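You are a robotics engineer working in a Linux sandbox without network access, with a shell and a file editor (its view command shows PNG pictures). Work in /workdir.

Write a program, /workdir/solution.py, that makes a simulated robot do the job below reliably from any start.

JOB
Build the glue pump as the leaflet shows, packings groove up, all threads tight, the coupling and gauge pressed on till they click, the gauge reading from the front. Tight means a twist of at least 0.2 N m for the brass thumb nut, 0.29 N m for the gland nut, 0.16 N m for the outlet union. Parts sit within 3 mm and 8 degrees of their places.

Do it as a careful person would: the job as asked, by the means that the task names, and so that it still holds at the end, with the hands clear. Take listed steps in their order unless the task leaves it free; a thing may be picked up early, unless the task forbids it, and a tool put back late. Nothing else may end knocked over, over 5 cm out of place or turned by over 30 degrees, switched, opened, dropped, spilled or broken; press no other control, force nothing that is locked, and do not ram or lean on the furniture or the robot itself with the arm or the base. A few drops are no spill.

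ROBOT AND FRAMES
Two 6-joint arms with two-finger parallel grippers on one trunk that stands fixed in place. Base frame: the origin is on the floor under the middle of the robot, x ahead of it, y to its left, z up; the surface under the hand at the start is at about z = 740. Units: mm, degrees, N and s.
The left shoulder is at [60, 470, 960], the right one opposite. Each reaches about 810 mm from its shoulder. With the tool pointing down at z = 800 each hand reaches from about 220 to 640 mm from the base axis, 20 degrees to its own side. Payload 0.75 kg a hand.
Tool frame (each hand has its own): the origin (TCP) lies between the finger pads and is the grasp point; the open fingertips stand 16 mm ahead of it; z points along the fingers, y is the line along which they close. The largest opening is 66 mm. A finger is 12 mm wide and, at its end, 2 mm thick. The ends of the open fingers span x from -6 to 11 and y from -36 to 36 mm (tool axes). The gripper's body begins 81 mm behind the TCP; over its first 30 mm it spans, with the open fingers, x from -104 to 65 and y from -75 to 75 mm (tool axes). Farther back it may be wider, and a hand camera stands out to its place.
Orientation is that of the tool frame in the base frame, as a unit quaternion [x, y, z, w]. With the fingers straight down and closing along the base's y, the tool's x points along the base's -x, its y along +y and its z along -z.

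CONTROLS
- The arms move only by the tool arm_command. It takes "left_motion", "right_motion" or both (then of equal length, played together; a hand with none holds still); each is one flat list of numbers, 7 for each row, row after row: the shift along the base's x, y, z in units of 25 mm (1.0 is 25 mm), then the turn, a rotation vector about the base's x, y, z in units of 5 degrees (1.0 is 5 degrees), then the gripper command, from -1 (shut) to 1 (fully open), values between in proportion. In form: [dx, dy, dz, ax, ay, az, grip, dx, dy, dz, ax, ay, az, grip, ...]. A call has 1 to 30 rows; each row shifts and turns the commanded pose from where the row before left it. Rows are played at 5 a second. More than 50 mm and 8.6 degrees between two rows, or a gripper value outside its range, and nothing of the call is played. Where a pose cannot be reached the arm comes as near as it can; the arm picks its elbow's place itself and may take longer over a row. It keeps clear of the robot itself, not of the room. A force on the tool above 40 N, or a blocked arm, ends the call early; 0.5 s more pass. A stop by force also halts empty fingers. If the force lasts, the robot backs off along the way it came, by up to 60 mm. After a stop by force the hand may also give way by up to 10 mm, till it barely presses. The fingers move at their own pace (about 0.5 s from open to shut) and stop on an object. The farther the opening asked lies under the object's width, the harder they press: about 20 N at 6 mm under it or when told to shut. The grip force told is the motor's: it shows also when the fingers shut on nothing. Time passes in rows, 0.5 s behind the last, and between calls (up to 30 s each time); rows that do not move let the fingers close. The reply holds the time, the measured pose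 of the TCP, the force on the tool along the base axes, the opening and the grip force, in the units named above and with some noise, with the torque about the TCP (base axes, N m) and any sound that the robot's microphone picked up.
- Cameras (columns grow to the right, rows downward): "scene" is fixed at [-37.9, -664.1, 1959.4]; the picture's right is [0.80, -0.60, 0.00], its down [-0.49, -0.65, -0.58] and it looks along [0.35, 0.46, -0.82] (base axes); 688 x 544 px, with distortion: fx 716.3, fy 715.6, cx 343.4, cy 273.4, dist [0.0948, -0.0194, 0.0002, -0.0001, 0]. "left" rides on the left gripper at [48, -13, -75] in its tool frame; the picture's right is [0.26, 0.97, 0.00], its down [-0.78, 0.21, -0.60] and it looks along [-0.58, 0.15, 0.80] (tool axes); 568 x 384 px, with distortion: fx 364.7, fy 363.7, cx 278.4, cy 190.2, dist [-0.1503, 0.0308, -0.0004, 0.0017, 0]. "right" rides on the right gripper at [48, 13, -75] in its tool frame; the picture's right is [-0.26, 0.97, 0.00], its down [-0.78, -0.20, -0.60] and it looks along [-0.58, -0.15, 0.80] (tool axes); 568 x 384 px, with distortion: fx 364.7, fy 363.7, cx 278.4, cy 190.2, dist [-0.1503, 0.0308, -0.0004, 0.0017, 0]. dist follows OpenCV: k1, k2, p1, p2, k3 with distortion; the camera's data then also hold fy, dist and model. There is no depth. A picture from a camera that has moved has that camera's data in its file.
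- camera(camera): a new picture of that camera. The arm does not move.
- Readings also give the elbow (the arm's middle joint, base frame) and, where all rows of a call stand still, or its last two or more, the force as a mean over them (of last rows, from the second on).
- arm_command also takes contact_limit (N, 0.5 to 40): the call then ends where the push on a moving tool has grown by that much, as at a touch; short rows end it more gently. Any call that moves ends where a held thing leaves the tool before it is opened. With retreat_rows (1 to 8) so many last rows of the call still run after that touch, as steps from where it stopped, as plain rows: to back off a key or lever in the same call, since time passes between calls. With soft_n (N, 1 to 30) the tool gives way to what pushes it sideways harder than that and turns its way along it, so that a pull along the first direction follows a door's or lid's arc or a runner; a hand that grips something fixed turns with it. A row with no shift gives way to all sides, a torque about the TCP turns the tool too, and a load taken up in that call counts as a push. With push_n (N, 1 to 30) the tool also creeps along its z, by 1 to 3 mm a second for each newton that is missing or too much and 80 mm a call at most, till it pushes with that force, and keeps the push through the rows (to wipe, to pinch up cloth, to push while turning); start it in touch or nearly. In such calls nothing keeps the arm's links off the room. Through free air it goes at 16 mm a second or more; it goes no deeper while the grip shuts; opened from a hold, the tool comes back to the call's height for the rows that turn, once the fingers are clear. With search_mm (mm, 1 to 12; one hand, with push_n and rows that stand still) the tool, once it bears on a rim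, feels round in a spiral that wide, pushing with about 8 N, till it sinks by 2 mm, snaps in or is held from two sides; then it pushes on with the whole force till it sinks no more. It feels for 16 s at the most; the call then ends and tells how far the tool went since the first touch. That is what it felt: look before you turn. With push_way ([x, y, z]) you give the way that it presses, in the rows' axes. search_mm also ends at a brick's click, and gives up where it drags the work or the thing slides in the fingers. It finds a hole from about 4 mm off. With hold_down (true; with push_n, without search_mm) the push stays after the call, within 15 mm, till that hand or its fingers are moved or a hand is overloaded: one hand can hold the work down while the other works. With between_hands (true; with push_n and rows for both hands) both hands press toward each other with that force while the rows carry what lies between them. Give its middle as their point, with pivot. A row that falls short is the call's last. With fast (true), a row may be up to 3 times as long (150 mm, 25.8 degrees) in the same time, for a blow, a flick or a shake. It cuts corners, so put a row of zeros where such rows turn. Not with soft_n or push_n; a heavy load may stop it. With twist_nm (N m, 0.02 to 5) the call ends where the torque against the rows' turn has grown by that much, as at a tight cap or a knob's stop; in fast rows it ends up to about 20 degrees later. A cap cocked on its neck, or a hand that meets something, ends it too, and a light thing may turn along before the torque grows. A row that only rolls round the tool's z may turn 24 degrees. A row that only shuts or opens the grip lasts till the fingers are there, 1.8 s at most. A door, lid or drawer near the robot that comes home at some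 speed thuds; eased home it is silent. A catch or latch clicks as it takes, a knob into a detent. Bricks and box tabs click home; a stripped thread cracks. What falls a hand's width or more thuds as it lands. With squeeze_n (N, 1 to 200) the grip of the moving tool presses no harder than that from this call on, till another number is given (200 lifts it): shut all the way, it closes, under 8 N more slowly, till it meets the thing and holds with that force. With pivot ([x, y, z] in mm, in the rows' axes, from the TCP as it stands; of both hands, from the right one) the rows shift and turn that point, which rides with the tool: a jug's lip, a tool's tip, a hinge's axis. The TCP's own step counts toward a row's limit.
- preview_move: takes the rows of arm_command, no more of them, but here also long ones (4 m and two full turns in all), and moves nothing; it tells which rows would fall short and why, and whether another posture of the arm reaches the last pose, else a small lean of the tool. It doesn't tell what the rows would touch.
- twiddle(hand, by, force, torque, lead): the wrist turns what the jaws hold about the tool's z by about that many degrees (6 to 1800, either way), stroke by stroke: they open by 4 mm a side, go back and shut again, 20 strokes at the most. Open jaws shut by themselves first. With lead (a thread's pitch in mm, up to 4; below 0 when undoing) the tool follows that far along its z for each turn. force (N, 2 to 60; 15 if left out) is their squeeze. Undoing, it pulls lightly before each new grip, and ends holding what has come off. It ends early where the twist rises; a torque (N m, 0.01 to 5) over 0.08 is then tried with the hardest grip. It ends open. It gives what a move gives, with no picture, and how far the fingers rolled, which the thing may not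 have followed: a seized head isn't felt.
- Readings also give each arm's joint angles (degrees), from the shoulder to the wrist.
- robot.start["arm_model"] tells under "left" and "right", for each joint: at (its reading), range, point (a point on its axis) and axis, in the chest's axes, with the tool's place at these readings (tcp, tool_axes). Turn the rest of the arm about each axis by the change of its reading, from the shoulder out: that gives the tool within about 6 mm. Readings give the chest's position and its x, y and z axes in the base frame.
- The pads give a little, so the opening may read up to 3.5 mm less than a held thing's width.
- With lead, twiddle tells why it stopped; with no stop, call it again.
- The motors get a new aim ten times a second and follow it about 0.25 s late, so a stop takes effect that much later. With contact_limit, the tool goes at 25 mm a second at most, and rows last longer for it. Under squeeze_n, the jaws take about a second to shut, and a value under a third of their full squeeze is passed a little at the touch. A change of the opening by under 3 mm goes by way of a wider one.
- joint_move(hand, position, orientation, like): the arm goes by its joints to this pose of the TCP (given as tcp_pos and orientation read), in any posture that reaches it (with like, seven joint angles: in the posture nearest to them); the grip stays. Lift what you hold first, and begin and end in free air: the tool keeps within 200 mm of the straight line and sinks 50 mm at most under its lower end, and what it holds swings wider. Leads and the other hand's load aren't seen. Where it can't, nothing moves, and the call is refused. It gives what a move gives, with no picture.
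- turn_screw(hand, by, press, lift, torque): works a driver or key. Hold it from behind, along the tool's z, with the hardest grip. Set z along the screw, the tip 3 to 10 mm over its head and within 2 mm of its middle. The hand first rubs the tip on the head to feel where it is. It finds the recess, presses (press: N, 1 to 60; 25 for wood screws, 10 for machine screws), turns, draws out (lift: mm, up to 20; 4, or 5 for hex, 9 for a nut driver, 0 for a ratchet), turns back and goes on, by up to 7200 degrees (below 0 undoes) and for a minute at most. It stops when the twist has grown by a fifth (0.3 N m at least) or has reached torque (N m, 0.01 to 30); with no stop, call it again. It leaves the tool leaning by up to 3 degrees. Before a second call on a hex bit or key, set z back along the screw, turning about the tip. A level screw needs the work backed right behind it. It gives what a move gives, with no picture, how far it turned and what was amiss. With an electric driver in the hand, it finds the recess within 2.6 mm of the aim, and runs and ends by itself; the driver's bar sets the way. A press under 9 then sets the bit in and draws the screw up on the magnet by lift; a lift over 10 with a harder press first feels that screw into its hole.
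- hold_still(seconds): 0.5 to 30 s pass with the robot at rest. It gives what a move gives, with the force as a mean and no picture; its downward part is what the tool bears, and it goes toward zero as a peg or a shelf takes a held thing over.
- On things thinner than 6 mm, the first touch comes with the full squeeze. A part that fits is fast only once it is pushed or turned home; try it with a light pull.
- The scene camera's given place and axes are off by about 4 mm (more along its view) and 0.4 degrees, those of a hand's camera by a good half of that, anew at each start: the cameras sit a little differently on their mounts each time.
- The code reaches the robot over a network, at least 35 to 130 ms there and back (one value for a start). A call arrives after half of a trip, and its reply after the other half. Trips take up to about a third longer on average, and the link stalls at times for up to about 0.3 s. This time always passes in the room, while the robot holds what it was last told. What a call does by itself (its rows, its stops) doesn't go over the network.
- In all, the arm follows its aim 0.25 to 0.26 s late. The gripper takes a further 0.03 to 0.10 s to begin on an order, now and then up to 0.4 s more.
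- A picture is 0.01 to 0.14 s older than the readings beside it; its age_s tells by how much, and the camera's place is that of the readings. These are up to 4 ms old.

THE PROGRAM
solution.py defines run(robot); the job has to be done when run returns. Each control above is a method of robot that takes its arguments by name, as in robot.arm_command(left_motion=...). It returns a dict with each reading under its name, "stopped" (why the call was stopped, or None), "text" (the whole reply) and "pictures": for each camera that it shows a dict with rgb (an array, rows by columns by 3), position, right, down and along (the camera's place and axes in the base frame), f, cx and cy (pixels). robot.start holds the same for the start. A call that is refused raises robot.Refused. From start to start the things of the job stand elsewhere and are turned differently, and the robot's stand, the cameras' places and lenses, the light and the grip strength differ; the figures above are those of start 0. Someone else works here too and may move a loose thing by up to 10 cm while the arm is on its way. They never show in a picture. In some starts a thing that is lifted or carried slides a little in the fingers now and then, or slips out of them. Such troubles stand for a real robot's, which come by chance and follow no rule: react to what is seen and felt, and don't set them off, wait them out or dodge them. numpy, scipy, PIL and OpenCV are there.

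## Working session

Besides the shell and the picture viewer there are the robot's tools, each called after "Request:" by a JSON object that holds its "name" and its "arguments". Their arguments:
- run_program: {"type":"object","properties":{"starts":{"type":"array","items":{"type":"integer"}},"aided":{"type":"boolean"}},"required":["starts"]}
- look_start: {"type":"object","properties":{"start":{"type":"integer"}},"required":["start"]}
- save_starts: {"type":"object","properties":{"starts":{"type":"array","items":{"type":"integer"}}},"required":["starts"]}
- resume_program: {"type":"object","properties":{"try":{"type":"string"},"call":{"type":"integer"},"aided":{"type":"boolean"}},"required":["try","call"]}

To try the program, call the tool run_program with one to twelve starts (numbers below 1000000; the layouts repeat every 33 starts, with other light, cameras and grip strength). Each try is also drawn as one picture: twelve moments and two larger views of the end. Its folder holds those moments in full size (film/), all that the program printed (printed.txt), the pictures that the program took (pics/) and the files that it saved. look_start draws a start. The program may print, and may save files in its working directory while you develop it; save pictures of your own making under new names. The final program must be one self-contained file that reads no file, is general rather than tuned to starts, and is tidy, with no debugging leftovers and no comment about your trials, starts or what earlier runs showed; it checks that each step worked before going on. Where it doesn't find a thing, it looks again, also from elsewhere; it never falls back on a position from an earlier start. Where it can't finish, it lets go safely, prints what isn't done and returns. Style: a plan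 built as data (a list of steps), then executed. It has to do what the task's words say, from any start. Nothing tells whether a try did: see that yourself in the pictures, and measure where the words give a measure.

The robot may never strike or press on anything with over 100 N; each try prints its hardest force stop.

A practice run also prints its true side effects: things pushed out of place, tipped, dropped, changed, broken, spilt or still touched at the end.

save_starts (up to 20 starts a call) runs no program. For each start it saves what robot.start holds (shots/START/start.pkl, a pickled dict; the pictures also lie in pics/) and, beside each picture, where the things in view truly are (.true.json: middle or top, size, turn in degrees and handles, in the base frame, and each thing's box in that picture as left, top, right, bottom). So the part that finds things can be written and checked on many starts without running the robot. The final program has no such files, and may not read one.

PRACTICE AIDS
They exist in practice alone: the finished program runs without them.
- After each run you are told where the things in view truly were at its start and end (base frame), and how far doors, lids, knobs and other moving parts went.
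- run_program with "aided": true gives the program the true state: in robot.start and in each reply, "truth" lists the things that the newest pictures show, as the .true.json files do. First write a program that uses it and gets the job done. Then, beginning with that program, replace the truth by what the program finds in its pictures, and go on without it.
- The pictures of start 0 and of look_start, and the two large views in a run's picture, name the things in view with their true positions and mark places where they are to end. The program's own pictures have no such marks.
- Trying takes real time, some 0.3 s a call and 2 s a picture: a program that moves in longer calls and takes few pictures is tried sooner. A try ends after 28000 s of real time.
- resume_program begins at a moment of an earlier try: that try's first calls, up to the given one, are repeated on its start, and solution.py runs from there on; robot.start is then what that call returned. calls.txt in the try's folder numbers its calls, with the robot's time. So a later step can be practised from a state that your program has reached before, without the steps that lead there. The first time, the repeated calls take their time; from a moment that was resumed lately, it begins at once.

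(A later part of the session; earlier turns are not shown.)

```bash
cd /workdir; ls; ls src; wc -l src/*; cat dev/build.py
```

```text
dev
follow.txt
pics
runs
shots
solution.py
src
src_v1
src_v2
src_v3
src_v4
src_v5
src_v6
src_v7
start0
tmp
__pycache__
a_arm.py
b_shapes.py
c_sight.py
d_world.py
e_hands.py
f_job.py
      0 src/__pycache__
    394 src/a_arm.py
    214 src/b_shapes.py
    284 src/c_sight.py
    320 src/d_world.py
    527 src/e_hands.py
    466 src/f_job.py
   2205 total
"""joins src/*.py into one self-contained file"""
import re,glob,sys,ast
HEAD='''"""Builds the glue pump: surveys the table with the hand cameras, then works through PLAN, checking each step."""
import copy
import re
from collections import namedtuple
from functools import lru_cache, partial
from itertools import product

import cv2
import numpy as np
from scipy import fft, ndimage, special
from scipy.optimize import linear_sum_assignment
from scipy.spatial import ConvexHull
from scipy.spatial.transform import Rotation
'''
out=[]
for f in sorted(glob.glob('/workdir/src/[a-z]_*.py')):
    lines=[l for l in open(f).read().split('\n') if not re.match(r'(import|from) ',l) and not l.strip().startswith('note(')]
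    out.append('\n'.join(lines).strip('\n'))
text=HEAD+'\n'+'\n\n\n'.join(out)+'\n'
assert 'lab_' not in text and 'note(' not in text and 'truth' not in text
ast.parse(text); open(sys.argv[1] if len(sys.argv)>1 else '/workdir/tmp/built.py','w').write(text); print(text.count('\n'),'lines')wc: src/__pycache__: Is a directory
```

```bash
cd /workdir; cat src/f_job.py
```

```text
from e_hands import *


# ------------------------------------------------------------------ the job

# at: the part's place in the foot's frame. entries: the heights of its underside at which it starts onto something.
# release: the height at which the fingers leave it. thread: its turns, and the twist that counts as tight.
Step = namedtuple("Step", "kind at entries release put_on fasten thread", defaults=[None, None])

PLAN = [
    Step(SEAT, (0, 0, 20), [26], 22.5, "seat"),
    Step(LARGE_BALL, (0, 0, 30.5), [36], 32, "lay"),
    Step(CAGE, (0, 0, 28), [49, 36], 28, "seat"),
    Step(CYLINDER, (0, 0, 20), [62], 20, "seat"),
    Step(GASKET, (0, 0, 82), [96], 92.5, "hook", "tamp"),
    Step(PISTON, (0, 0, 61.5), [96], 61.5, "seat"),
    Step(CASTING, (0, 0, 90), [162, 115], 90, "seat"),
    *[Step(NUT, (x, y, 107.3), [121], 114.5, "slide", "tighten", (6, 0.2)) for x, y, _ in CORNERS],
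    Step(RING, (0, 0, 107), [162], 138, "slide"),
    Step(BLUE, (0, 0, 115), [162], 138, "slide"),
    Step(WHITE, (0, 0, 123), [162], 138, "slide"),
    Step(BLUE, (0, 0, 131), [162], 138, "slide"),
    Step(GLAND, (0, 0, 123), [162], 129, "slide", "tighten", (4, 0.29)),
    Step(COUPLING, (0, 0, 151.5), [162], 155, "slide", "press"),
    Step(SMALL_BALL, (*BOSS_AT[:2], 30), [34], 32.5, "lay"),
    Step(UNION, (*BOSS_AT[:2], 20.5), [44, 34], 25, "slide", "tighten", (3, 0.16)),
    Step(GAUGE, (*NIPPLE_AT[:2], 26), [38], 30, "slide", "press"),
]
SUNKEN = RING, BLUE, WHITE
ATTEMPTS = 9

# The bearings of the hand at the start and the end of a stroke round a part.
Stroke = namedtuple("Stroke", "arm lean first last")


class Job(Hands):
    """Builds the pump, step by step."""

    # placed: the present step's part, once it is on the pump. lost_at: where it got away. turned: how far it is screwed on.
    placed, lost_at, turned = None, None, 0.0

    def place_of(self, step, height):
        return Body(step.kind, self.world.pump.point(*step.at[:2], height), self.world.pump.axes)

    def level(self, point):
        """How far a point lies above the underside of the pump's foot, as that was last seen."""
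        return point[2] - self.world.pump.base[2]

    def height(self):
        """The level of the held part's underside."""
        return self.level(self.active.rates(self.load.held.base)[0])

    def see_pump(self, view, others, near):
        """Learns from the picture where the pump stands, going most by what is near a point; tells how well it was seen."""
        pump = self.world.pump
        stood = Body(pump.kind, [*pump.base[:2], TABLE], pump.axes)
        whole = max((view.fit(stood, others, reach, (3, 3, 1.5, 0.01, 0.01, 0.8)) for reach in (0, 7)),
                    key=lambda fit: fit.evidence - norm(fit.base - stood.base))
        seen = view.fit(whole, others, 0, (1, 1, 0.3, 0.01, 0.01, 0.3), near=near)
        note("pump", view, seen, *others, whole=whole.support, local=seen.base - whole.base, moved=seen.base - pump.base, yaw=wrap(seen.heading() - pump.heading()))
        if max(whole.support, seen.support) > 0.28 - 0.01 * self.failures:
            pump.base, pump.axes = seen.base, spin(seen.heading())
            return True
        return False

    def carry_out(self, step):
        pump, self.mirages, self.setbacks = self.world.pump, [], []
        for self.failures in range(ATTEMPTS):
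            try:
                if self.failures:
                    self.recover(step)
                if not self.placed:
                    self.put_on(step)
                if step.fasten:
                    getattr(self, step.fasten)(step)
                self.inspect(step)
                break
            except Trouble as trouble:
                self.note_setback(step.kind, trouble)
        else:
            raise Impasse(f"{ATTEMPTS} attempts at the {step.kind.name} failed")
        self.world.parts.remove(self.placed)
        pump.kind, self.placed = pump_of([*pump.kind.pieces, (step.kind, step.at)]), None

    def note_setback(self, kind, trouble):
        print(f"{kind.name}: {trouble}")
        note("TROUBLE", why=trouble)
        if self.active:
            self.setbacks.append((self.active, *self.active.pose()))

    def recover(self, step):
        """Frees the hand. A part that is rightly held for its place stays in it, but is gripped anew every other time."""
        place = self.place_of(step, step.release).base
        if self.load and self.active.is_empty():
            at = self.active.rates(self.load.held.base)[0]
            if norm((at - place)[:2]) < 8 and self.height() < step.entries[0] + 10 * (step.kind not in SUNKEN):
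                self.leave_on_pump(step)
            else:
                self.lost_at = at
        self.back_off()
        if self.load:
            move = self.load.move
            if self.failures % 2 and norm(move.where.base - place) < 15 and move.grip.holds(self.active.opening):
                return self.turn_load(step.entries[0] + 30 - step.release)
            self.put_aside()
        if self.lost_at is None or self.failures > 1:
            self.find_pump()
            if self.placed:
                self.placed.base[:2] = self.place_of(step, 0).base[:2]

    # ---------------------------------------------------------- putting a part on

    def put_on(self, step):
        if not self.load:
            goal = self.place_of(step, step.release)
            parts, lost = [part for part in self.world.parts if part.kind is step.kind], self.lost_at is not None
            if lost or not parts:
                parts, self.lost_at = [self.search_for(step.kind, self.lost_at if lost else goal.base, FALLEN * lost)], None
            self.fetch(min(parts, key=lambda part: norm(part.base - goal.base)), goal, step.entries[0] + 30 - step.release)
        self.heard.clear()
        getattr(self, step.put_on)(step, self.aim(step))
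        if step.fasten == "press":
            self.push_till_click(self.active, self.load.held.base, [4, 7, 10, 14])
        self.leave_on_pump(step)
        self.let_go()

    def leave_on_pump(self, step):
        self.placed, self.turned = self.place_of(step, step.release if step.fasten else step.at[2]), 0.0
        self.world.parts.append(self.placed)

    def aim(self, step):
        """Shows the held part and its place to the camera together; tells the axes that hold it upright."""
        pump, axes, held = self.world.pump, self.load.move.put, self.load.held
        entry, level = self.place_of(step, step.entries[0]).base, spin(bearing_of(axes))
        near, position = (entry, max(32, step.kind.radius + 16)), entry - axes @ held.base
        poses = [(position + level @ [x, y, z], axes, 1 - norm([x, y, z - 26]) / 200)
                 for x in (-125, -85, -50, -32, -16, -4, 8, 22) for y in range(-40, 41, 10) for z in (15, 26, 50)]

        def worth(view, others):
            points = view.edges(pump, others, 8, near)[0]
            return 8 * np.sqrt(np.exp(-2 * (norm(points - entry, axis=1) / near[1]) ** 2).sum())

        view = self.look_from(self.active, poses, pump, worth, position + 12 * UP)
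        if not self.see_pump(view, [self.see_held(view)], near):
            raise Trouble("its place is not to be seen")
        axes = turn(np.degrees(cross(axes @ held.axes[:, 2], UP))) @ axes
        return spin(wrap(pump.heading() - heading(axes @ held.axes[:, 0]), step.kind.period)) @ axes if step.kind.period else axes

    def lay(self, step, axes):
        """Lowers a ball into its hollow."""
        arm, point, end = self.active, self.load.held.base, self.place_of(step, step.release).base
        arm.go(arm.line(end + 12 * UP - axes @ point, axes, 15))
        arm.trim(point, end, 0.6)
        arm.descend(point, end)
        note("laid", **lab_where(self, end))
        if self.height() > step.release + 5:
            raise Trouble("it did not come down into its hollow")
        arm.relax()

    def sink_onto(self, entry, axes, depth, hover=4):
        """Lines the held part up just over entry, and lets it sink that far past it."""
        arm, point, level = self.active, self.load.held.base, self.level(entry)
        if self.height() > level + 14 or norm((arm.rates(point)[0] - entry)[:2]) > 5:
            arm.go(arm.line(entry + (hover + 7) * UP - axes @ point, axes, 15))
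        if self.height() > level + 1:
            arm.descend(point, arm.above(point, entry, hover))
            arm.trim(point, entry, 0.4, arc=True)
        note("hover", **lab_where(self, entry))
        arm.sink(max(self.height() - level + depth, 1), point)
        note("sunk", **lab_where(self, entry))

    def jiggle(self, goal, level, widths):
        """Presses the held part lightly down and lets it circle round goal, till it has sunk to that level."""
        arm, point, kind = self.active, self.load.held.base, self.load.held.kind
        for width in widths:
            if self.height() > level:
                arm.push(point, goal, 2 if kind in SUNKEN else 3)
                arm.wiggle(point, goal, width, 2.8 * width * (kind is CASTING))
                note("wiggled", **lab_where(self, goal))
        return self.height() <= level

    def slide(self, step, axes):
        """Slides the held part on, down to where the fingers leave it."""
        arm, point, end = self.active, self.load.held.base, self.place_of(step, step.release).base
        for level in step.entries:
            entry = self.place_of(step, level).base
            depth, widths = (6.5, (1.1, 1.4, 1.7, 2)) if step.kind is CASTING else (3.5, (1.1, 1.6, 1.6))
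            self.sink_onto(entry, axes, depth + 2.5)
            if not self.jiggle(entry, max(level - depth, step.at[2] + 3.2), widths):
                raise Trouble("it did not go on")
        if self.height() > step.release + 2:
            arm.go(arm.line(end - axes @ point, axes, 5), learn=False)
            note("down", **lab_where(self, end))
        if step.fasten and self.height() > step.release + 3:
            self.settle(end)
        if step.put_on == "slide" and self.height() > step.release + (12 if step.kind in SUNKEN else 5 + self.failures):
            raise Trouble("it stuck on its way down")

    def settle(self, end):
        """Pushes the held part lightly down, and jiggles it if it is still high; tells how high it then was."""
        self.active.push(self.load.held.base, end, 4)
        note("push", **lab_where(self, end))
        self.jiggle(end, self.level(end) + 2, [1.1])
        height = self.height()
        self.active.relax()
        return height

    def seat(self, step, axes):
        """Slides the held part on till it stands firmly."""
        self.slide(step, axes)
        if self.settle(self.place_of(step, step.release).base) > step.release + 3 + 1.5 * self.failures:
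            raise Trouble("it did not go right down")

    def hook(self, step, axes):
        """Hooks the far side of a ring over a rim, and then draws the held side over it."""
        arm, point, rim, out = self.active, self.load.held.base, self.place_of(step, step.entries[0]).base, axes[:, 1]
        steep, flat = (turn(cross(UP, out) * tilt) @ axes for tilt in (10, 4))
        arm.go(arm.line(rim + 3 * out + 12 * UP - steep @ point, steep, 15))
        arm.trim(point, rim + 3 * out, 0.6)
        arm.descend(point, rim + 3 * out + 0.5 * UP)
        note("hover", **lab_where(self, rim))
        for height, turned in (0.5, steep), (-6, flat):
            arm.go(arm.line(rim - 3 * out + height * UP - turned @ point, turned, 2.5), learn=False)
            note("hook", out=out, **lab_where(self, rim))
        if not self.jiggle(rim - 2 * out, self.level(rim) - 3.5, [1.1]) and self.height() > self.level(rim) + 1 + self.failures:
            raise Trouble("it did not go over the rim")
        arm.relax()

    # ---------------------------------------------------------- checking it

    def poses_on_pump(self, step):
        """The ways in which the part may have come to lie on the pump."""
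        lowest = step.release - 3 if step.kind in SUNKEN else step.at[2]
        poses = [pose for level in np.arange(lowest, step.release + 14, 3) for pose in self.place_of(step, level).swivelled(24)]
        if step.kind is GASKET:
            poses += [Body(GASKET, self.place_of(step, level).base + aside * way, turn(tilt * cross(UP, way)))
                      for tilt, level, aside in ((9, 86, 0), (16, 89, 0.7), (22, 92, 2.7), (6, 95, 0)) for way in CIRCLE]
        return poses

    def find_on_pump(self, step, arm, axes):
        """The part that was left on the pump, as a close picture shows it."""
        part, pump, sunken = self.placed, self.world.pump, step.kind in SUNKEN
        level = self.level(part.base)
        doubt = {GASKET: (2, 2, 3, 6, 6, 1), GAUGE: (2, 2, 2, 2, 2, 1)}.get(step.kind, (0.7, 0.7, 3, 3, 3, 2))
        for swerve in 0, 70, -70:
            if swerve > 0:
                self.find_pump()
                part.base = self.place_of(step, level).base
            view = self.look_at(arm, self.place_of(step, step.release) if sunken else part, spin(swerve) @ axes)
            self.see_pump(view, [part], (part.mark(), 75))
            part.base = self.place_of(step, level).base
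            fits = [view.fit(pose, [pump], 3 * (step.kind is GAUGE), doubt) for pose in self.poses_on_pump(step)]
            seen = max(fits, key=lambda fit: fit.support + 0.1 * (abs(fit.base[2] - part.base[2]) < 3 and step.kind is not GASKET))
            if step.kind is GAUGE:
                self.world.find_heading(seen, [view])
            note("inspect", view, seen, pump, d=seen.base - self.place_of(step, step.at[2]).base, tilt=seen.tilt(), yaw=wrap(seen.heading() - pump.heading()), all=lab_fits(fits[:9], step), truth=lab_truth(self.robot, seen))
            home, least = self.place_of(step, step.at[2]), (0.48 if step.kind.ball else 0.34) - 0.01 * self.failures
            if not view.has_colour(seen, 0.25, [pump]):
                least = 1 if step.kind is GASKET else 0.6  # the cylinder's collar has the gasket's outline
            if sunken and seen.shown > 0.4 and view.has_colour(home, 0.25, [pump]):
                return seen if seen.support > 0.62 and view.has_colour(seen) else home
            if seen.shown > 0.4 and seen.support > least + 0.15 * sunken:
                return seen
        if self.turned < 360:
            self.world.parts.remove(part)
            self.placed, self.lost_at = None, part.base
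        raise Trouble("it is not to be seen in its place")

    def inspect(self, step):
        """Looks whether the part sits right, twice if need be; if not, a part that is not made fast will be taken off again."""
        kind, axes, looks = step.kind, self.active.pose()[1], []
        for swerve in 0, 50:
            looks.append(self.find_on_pump(step, self.active, spin(swerve) @ axes))
            seen = max(looks, key=lambda look: look.support)
            high = self.level(seen.base) - step.at[2] - (10 if kind is GASKET else 6 if kind.ball or kind is GAUGE else 3.5)
            askew = abs(wrap(seen.heading() - self.world.pump.heading(), kind.period)) - 3.5 if kind.period else 0
            if max(high, askew) <= self.failures / 2:
                return
        self.placed.base, self.placed.axes = seen.base, spin(seen.heading())
        if not step.fasten:
            self.placed = None
        raise Trouble("it sits too high" if high > askew else "it is turned askew")

    # ---------------------------------------------------------- making it fast

    def tamp(self, step):
        """Pushes the high side of a ring outward and down, till all of it lies below the rim that it is hooked over."""
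        grip = Grip(0, 0, 3)
        for depth in 0, 2, 3, 4, 6:
            seen = self.find_on_pump(step, self.active, self.active.pose()[1])
            rim = self.place_of(step, step.entries[0]).base
            out = spin(heading(rim - seen.point(0, 0, 29)))[:, 0]
            top = seen.point(0, 0, 8) + 25 * (out - UP * (out @ seen.axes[:, 2]) / seen.axes[2, 2]) * seen.axes[2, 2]
            if top[2] < rim[2] + 3:
                return
            start, stroke = top, 3 * out + (rim[2] - top[2] - 1 - depth) * UP
            if (top - rim) @ out < 19.5:  # that side stands over the bore, and is first shoved out from within
                start = rim + ((top - rim) @ out - 9) * out + 2.5 * UP
                stroke = (16.5 + depth / 2 - (start - rim) @ out) * out
            _, arm, axes = self.best_hold(grip, Body(GASKET, start), self.bodies(self.placed))
            self.reach_round(arm, Body(GASKET, start), grip, axes)
            position, axes = arm.pose()
            arm.go(arm.line(position + stroke, axes, 2), learn=False)
            note("tamp", arm=arm.name, lean=lean_of(axes), out=out, top=top - rim, stroke=stroke, went=arm.pose()[0] - position, F=arm.reply[arm.name + "_contact_force"])
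            arm.relax()
            arm.lift(18, 9, learn=False)
        self.placed.base, self.placed.axes, self.placed = seen.base, seen.axes, None
        raise Trouble("it stays cocked on the rim")

    def plan_strokes(self, need):
        """The widest stroke that a hand, as upright as may be, can make round the part on the pump; need weighs its width."""
        grip, choices = self.turning_grip(3), []
        for lean in LEANS:
            if choices and min(choice[0] for choice in choices) < lean ** 2 / 40 + 20:
                break
            stride = STRIDE if lean < 25 else STRIDE // 2
            bearings = np.arange(0, 360, stride)
            for arm in self.arms:
                costs = self.awkwardness(arm, lean, self.placed, grip, self.bodies(), bearings, 25) + 8 * (arm is not self.active)
                choices += [(np.roll(costs, -index)[:width // stride + 1].max() + need / width + lean ** 2 / 40, Stroke(arm, lean, last + width, last))
                            for index, last in enumerate(bearings) for width in range(stride * (3 if need > 500 else 1), 181, stride)]
        cost, stroke = min(choices, key=lambda choice: choice[0])
        note("strokes", cost=cost, arm=stroke.arm.name, lean=stroke.lean, first=stroke.first, last=stroke.last)
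        if cost > 900:
            raise Trouble("no hand gets round it")
        return stroke

    def turning_grip(self, x):
        grip = GRIPS[self.placed.kind]
        return Grip(grip.width, grip.height - 0.5, 9, x=x)

    def take_hold(self, step, stroke, grip, ahead=0.0):
        """Looks at the part on the pump and brings the open fingers round it, near the middle of the stroke."""
        middle, part = (stroke.first + stroke.last) / 2, self.placed
        seen = self.find_on_pump(step, stroke.arm, hand_axes(middle, stroke.lean))
        part.base[:2], part.axes = seen.base[:2], spin(seen.heading())
        self.reach_round(stroke.arm, part, grip, hand_axes(middle + ahead, stroke.lean))
        return seen

    @staticmethod
    def bearing(stroke):
        middle = (stroke.first + stroke.last) / 2
        return middle + wrap(bearing_of(stroke.arm.pose()[1]) - middle)

    def circle(self, stroke, grip, end, stride):
        """Motor angles that take the hand round the part's axis to that bearing."""
        path, start = [stroke.arm.joints], self.bearing(stroke)
        for bearing in np.linspace(start, end, int(abs(end - start) / stride) + 2):
            axes = hand_axes(bearing, stroke.lean)
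            path.append(stroke.arm.solve(grip.tool_at(self.placed, axes), axes, path[-1]))
        return np.array(path[1:])

    def centre(self, arm):
        """Shut fingers tell where the part's axis lies between them."""
        position, axes = arm.pose()
        self.placed.base[:2] += axes[:2, 1] * ((position + TIPS * axes[:, 2] - self.placed.base)[:2] @ axes[:2, 1])

    @staticmethod
    def resists(arm, path, twist):
        """Runs along the path; tells whether that twist ended the move."""
        try:
            arm.go(path, learn=False, twist_nm=twist)
        except Stopped as stop:
            if "torque" not in str(stop):
                raise
            return True
        return False

    def tighten(self, step):
        """Screws the part down, and on till it withstands more than the twist that is asked for."""
        stroke, tight = self.plan_strokes(3000), step.thread[1]
        for misses in range(4):
            self.run_down(step, stroke, max(0.6 * tight, 0.1) + 0.025 * misses)
            if self.prove(step, stroke) > tight * (1.12 - 0.04 * min(misses + self.failures, 3)):
                return
        raise Trouble("it did not come tight")

    def run_down(self, step, stroke, twist):
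        """Turns the part stroke by stroke, till the twist rises."""
        arm, part, grip, whole = stroke.arm, self.placed, self.turning_grip(2.5), 360 * step.thread[0]
        descent = (step.release - step.at[2]) / whole
        seen = self.take_hold(step, stroke, grip)
        self.turned = min(self.turned, whole, max((step.release + 2.5 - self.level(seen.base)) / descent, 0))
        while True:
            self.close_on(arm, part, grip)
            self.centre(arm)
            start, stopped = self.bearing(stroke), False
            if self.turned + start - stroke.last < whole - 30:
                arm.go(self.circle(stroke, grip, stroke.last, 14)[1:], learn=False, fast=True)
            else:
                stopped = self.resists(arm, self.circle(stroke, grip, stroke.last, 7)[1:], twist)
            self.centre(arm)
            self.turned += start - self.bearing(stroke)
            part.base[2] = self.place_of(step, max(step.release - descent * self.turned, step.at[2])).base[2]
            note("stroke", turned=self.turned, stopped=stopped, op=arm.opening, d=arm.pose()[0] - grip.tool_at(part, arm.pose()[1]), c=part.base - seen.base, tw=arm.reply[arm.name + "_wrist_torque"][2])
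            if stopped or self.turned > whole + 720:
                return self.open_off(arm, part, grip)
            arm.set_grip(grip.open)
            arm.regain_aim()
            arm.go(self.circle(stroke, grip, stroke.first, 22)[1:], fast=True)

    def prove(self, step, stroke):
        """Turns the part on in short steps, in the best grip, for as long as the twist grows; tells how much it withstood."""
        arm, part, grip, enough = stroke.arm, self.placed, self.turning_grip(4), 1.5 * step.thread[1]
        span = min(stroke.first - stroke.last, 30)
        self.take_hold(step, stroke, grip, span / 2)
        start, twists = self.bearing(stroke), [0.05]
        while True:
            self.close_on(arm, part, grip)
            self.centre(arm)
            before = max(twists)
            for joints in self.circle(stroke, grip, start - span, 4)[1:]:
                arm.go([joints], learn=False)
                twists.append(arm.twist())
                if twists[-1] > enough:
                    break
            note("prove", rolled=start - self.bearing(stroke), op=arm.opening, fr=arm.friction[5], tw=np.round(twists[-8:], 2).tolist())
            arm.relax()
            if not before + 0.015 < max(twists) <= enough:
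                self.open_off(arm, part, grip)
                return max(twists)
            arm.set_grip(grip.open)
            arm.go(self.circle(stroke, grip, start, 8)[1:], learn=False)

    def clicked(self):
        return [word for word in self.heard if word in ("snap", "pop")][-1:] == ["snap"]

    def push_till_click(self, arm, point, forces):
        """Presses a point of the tool straight down with one force after the other, till a click is heard."""
        start = arm.rates(point)[0]
        for force in forces:
            if not self.clicked():
                arm.push(point, start, force)
                note("press", force=force, d=arm.rates(point)[0] - start, heard=list(self.heard))
        arm.relax()

    def press(self, step):
        """Unless the part has clicked on at once, turns it to its heading and presses it on harder."""
        if self.clicked() and not self.failures:
            return
        stroke, part, grip = self.plan_strokes(400), self.placed, self.turning_grip(4)
        arm, seen = stroke.arm, self.take_hold(step, stroke, grip)
        self.close_on(arm, part, grip)
        askew = wrap(seen.heading() - self.world.pump.heading()) if step.kind.period else 0
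        if abs(askew) > 3:
            arm.go(self.circle(stroke, grip, np.clip(self.bearing(stroke) - askew, stroke.last, stroke.first), 3)[1:], learn=False)
        position, axes = arm.pose()
        self.push_till_click(arm, (part.base - position) @ axes * [1, 0, 1], [-3] * bool(self.failures) + [4, 7, 10, 14, 18, 23])
        self.open_off(arm, part, grip)
        if not self.clicked():
            raise Trouble("no click was heard")
        part.base = self.place_of(step, step.at[2]).base


def run(robot):
    job, left = Job(robot), list(PLAN)
    try:
        job.survey()
        while left:
            job.carry_out(left[0])
            del left[0]
            note("DONE", state=job)
        print("The pump is built.")
    except (Trouble, Impasse) as reason:
        print(f"Stopping: {reason}. Not done: " + ", ".join(step.kind.name for step in left))
    job.withdraw()
```

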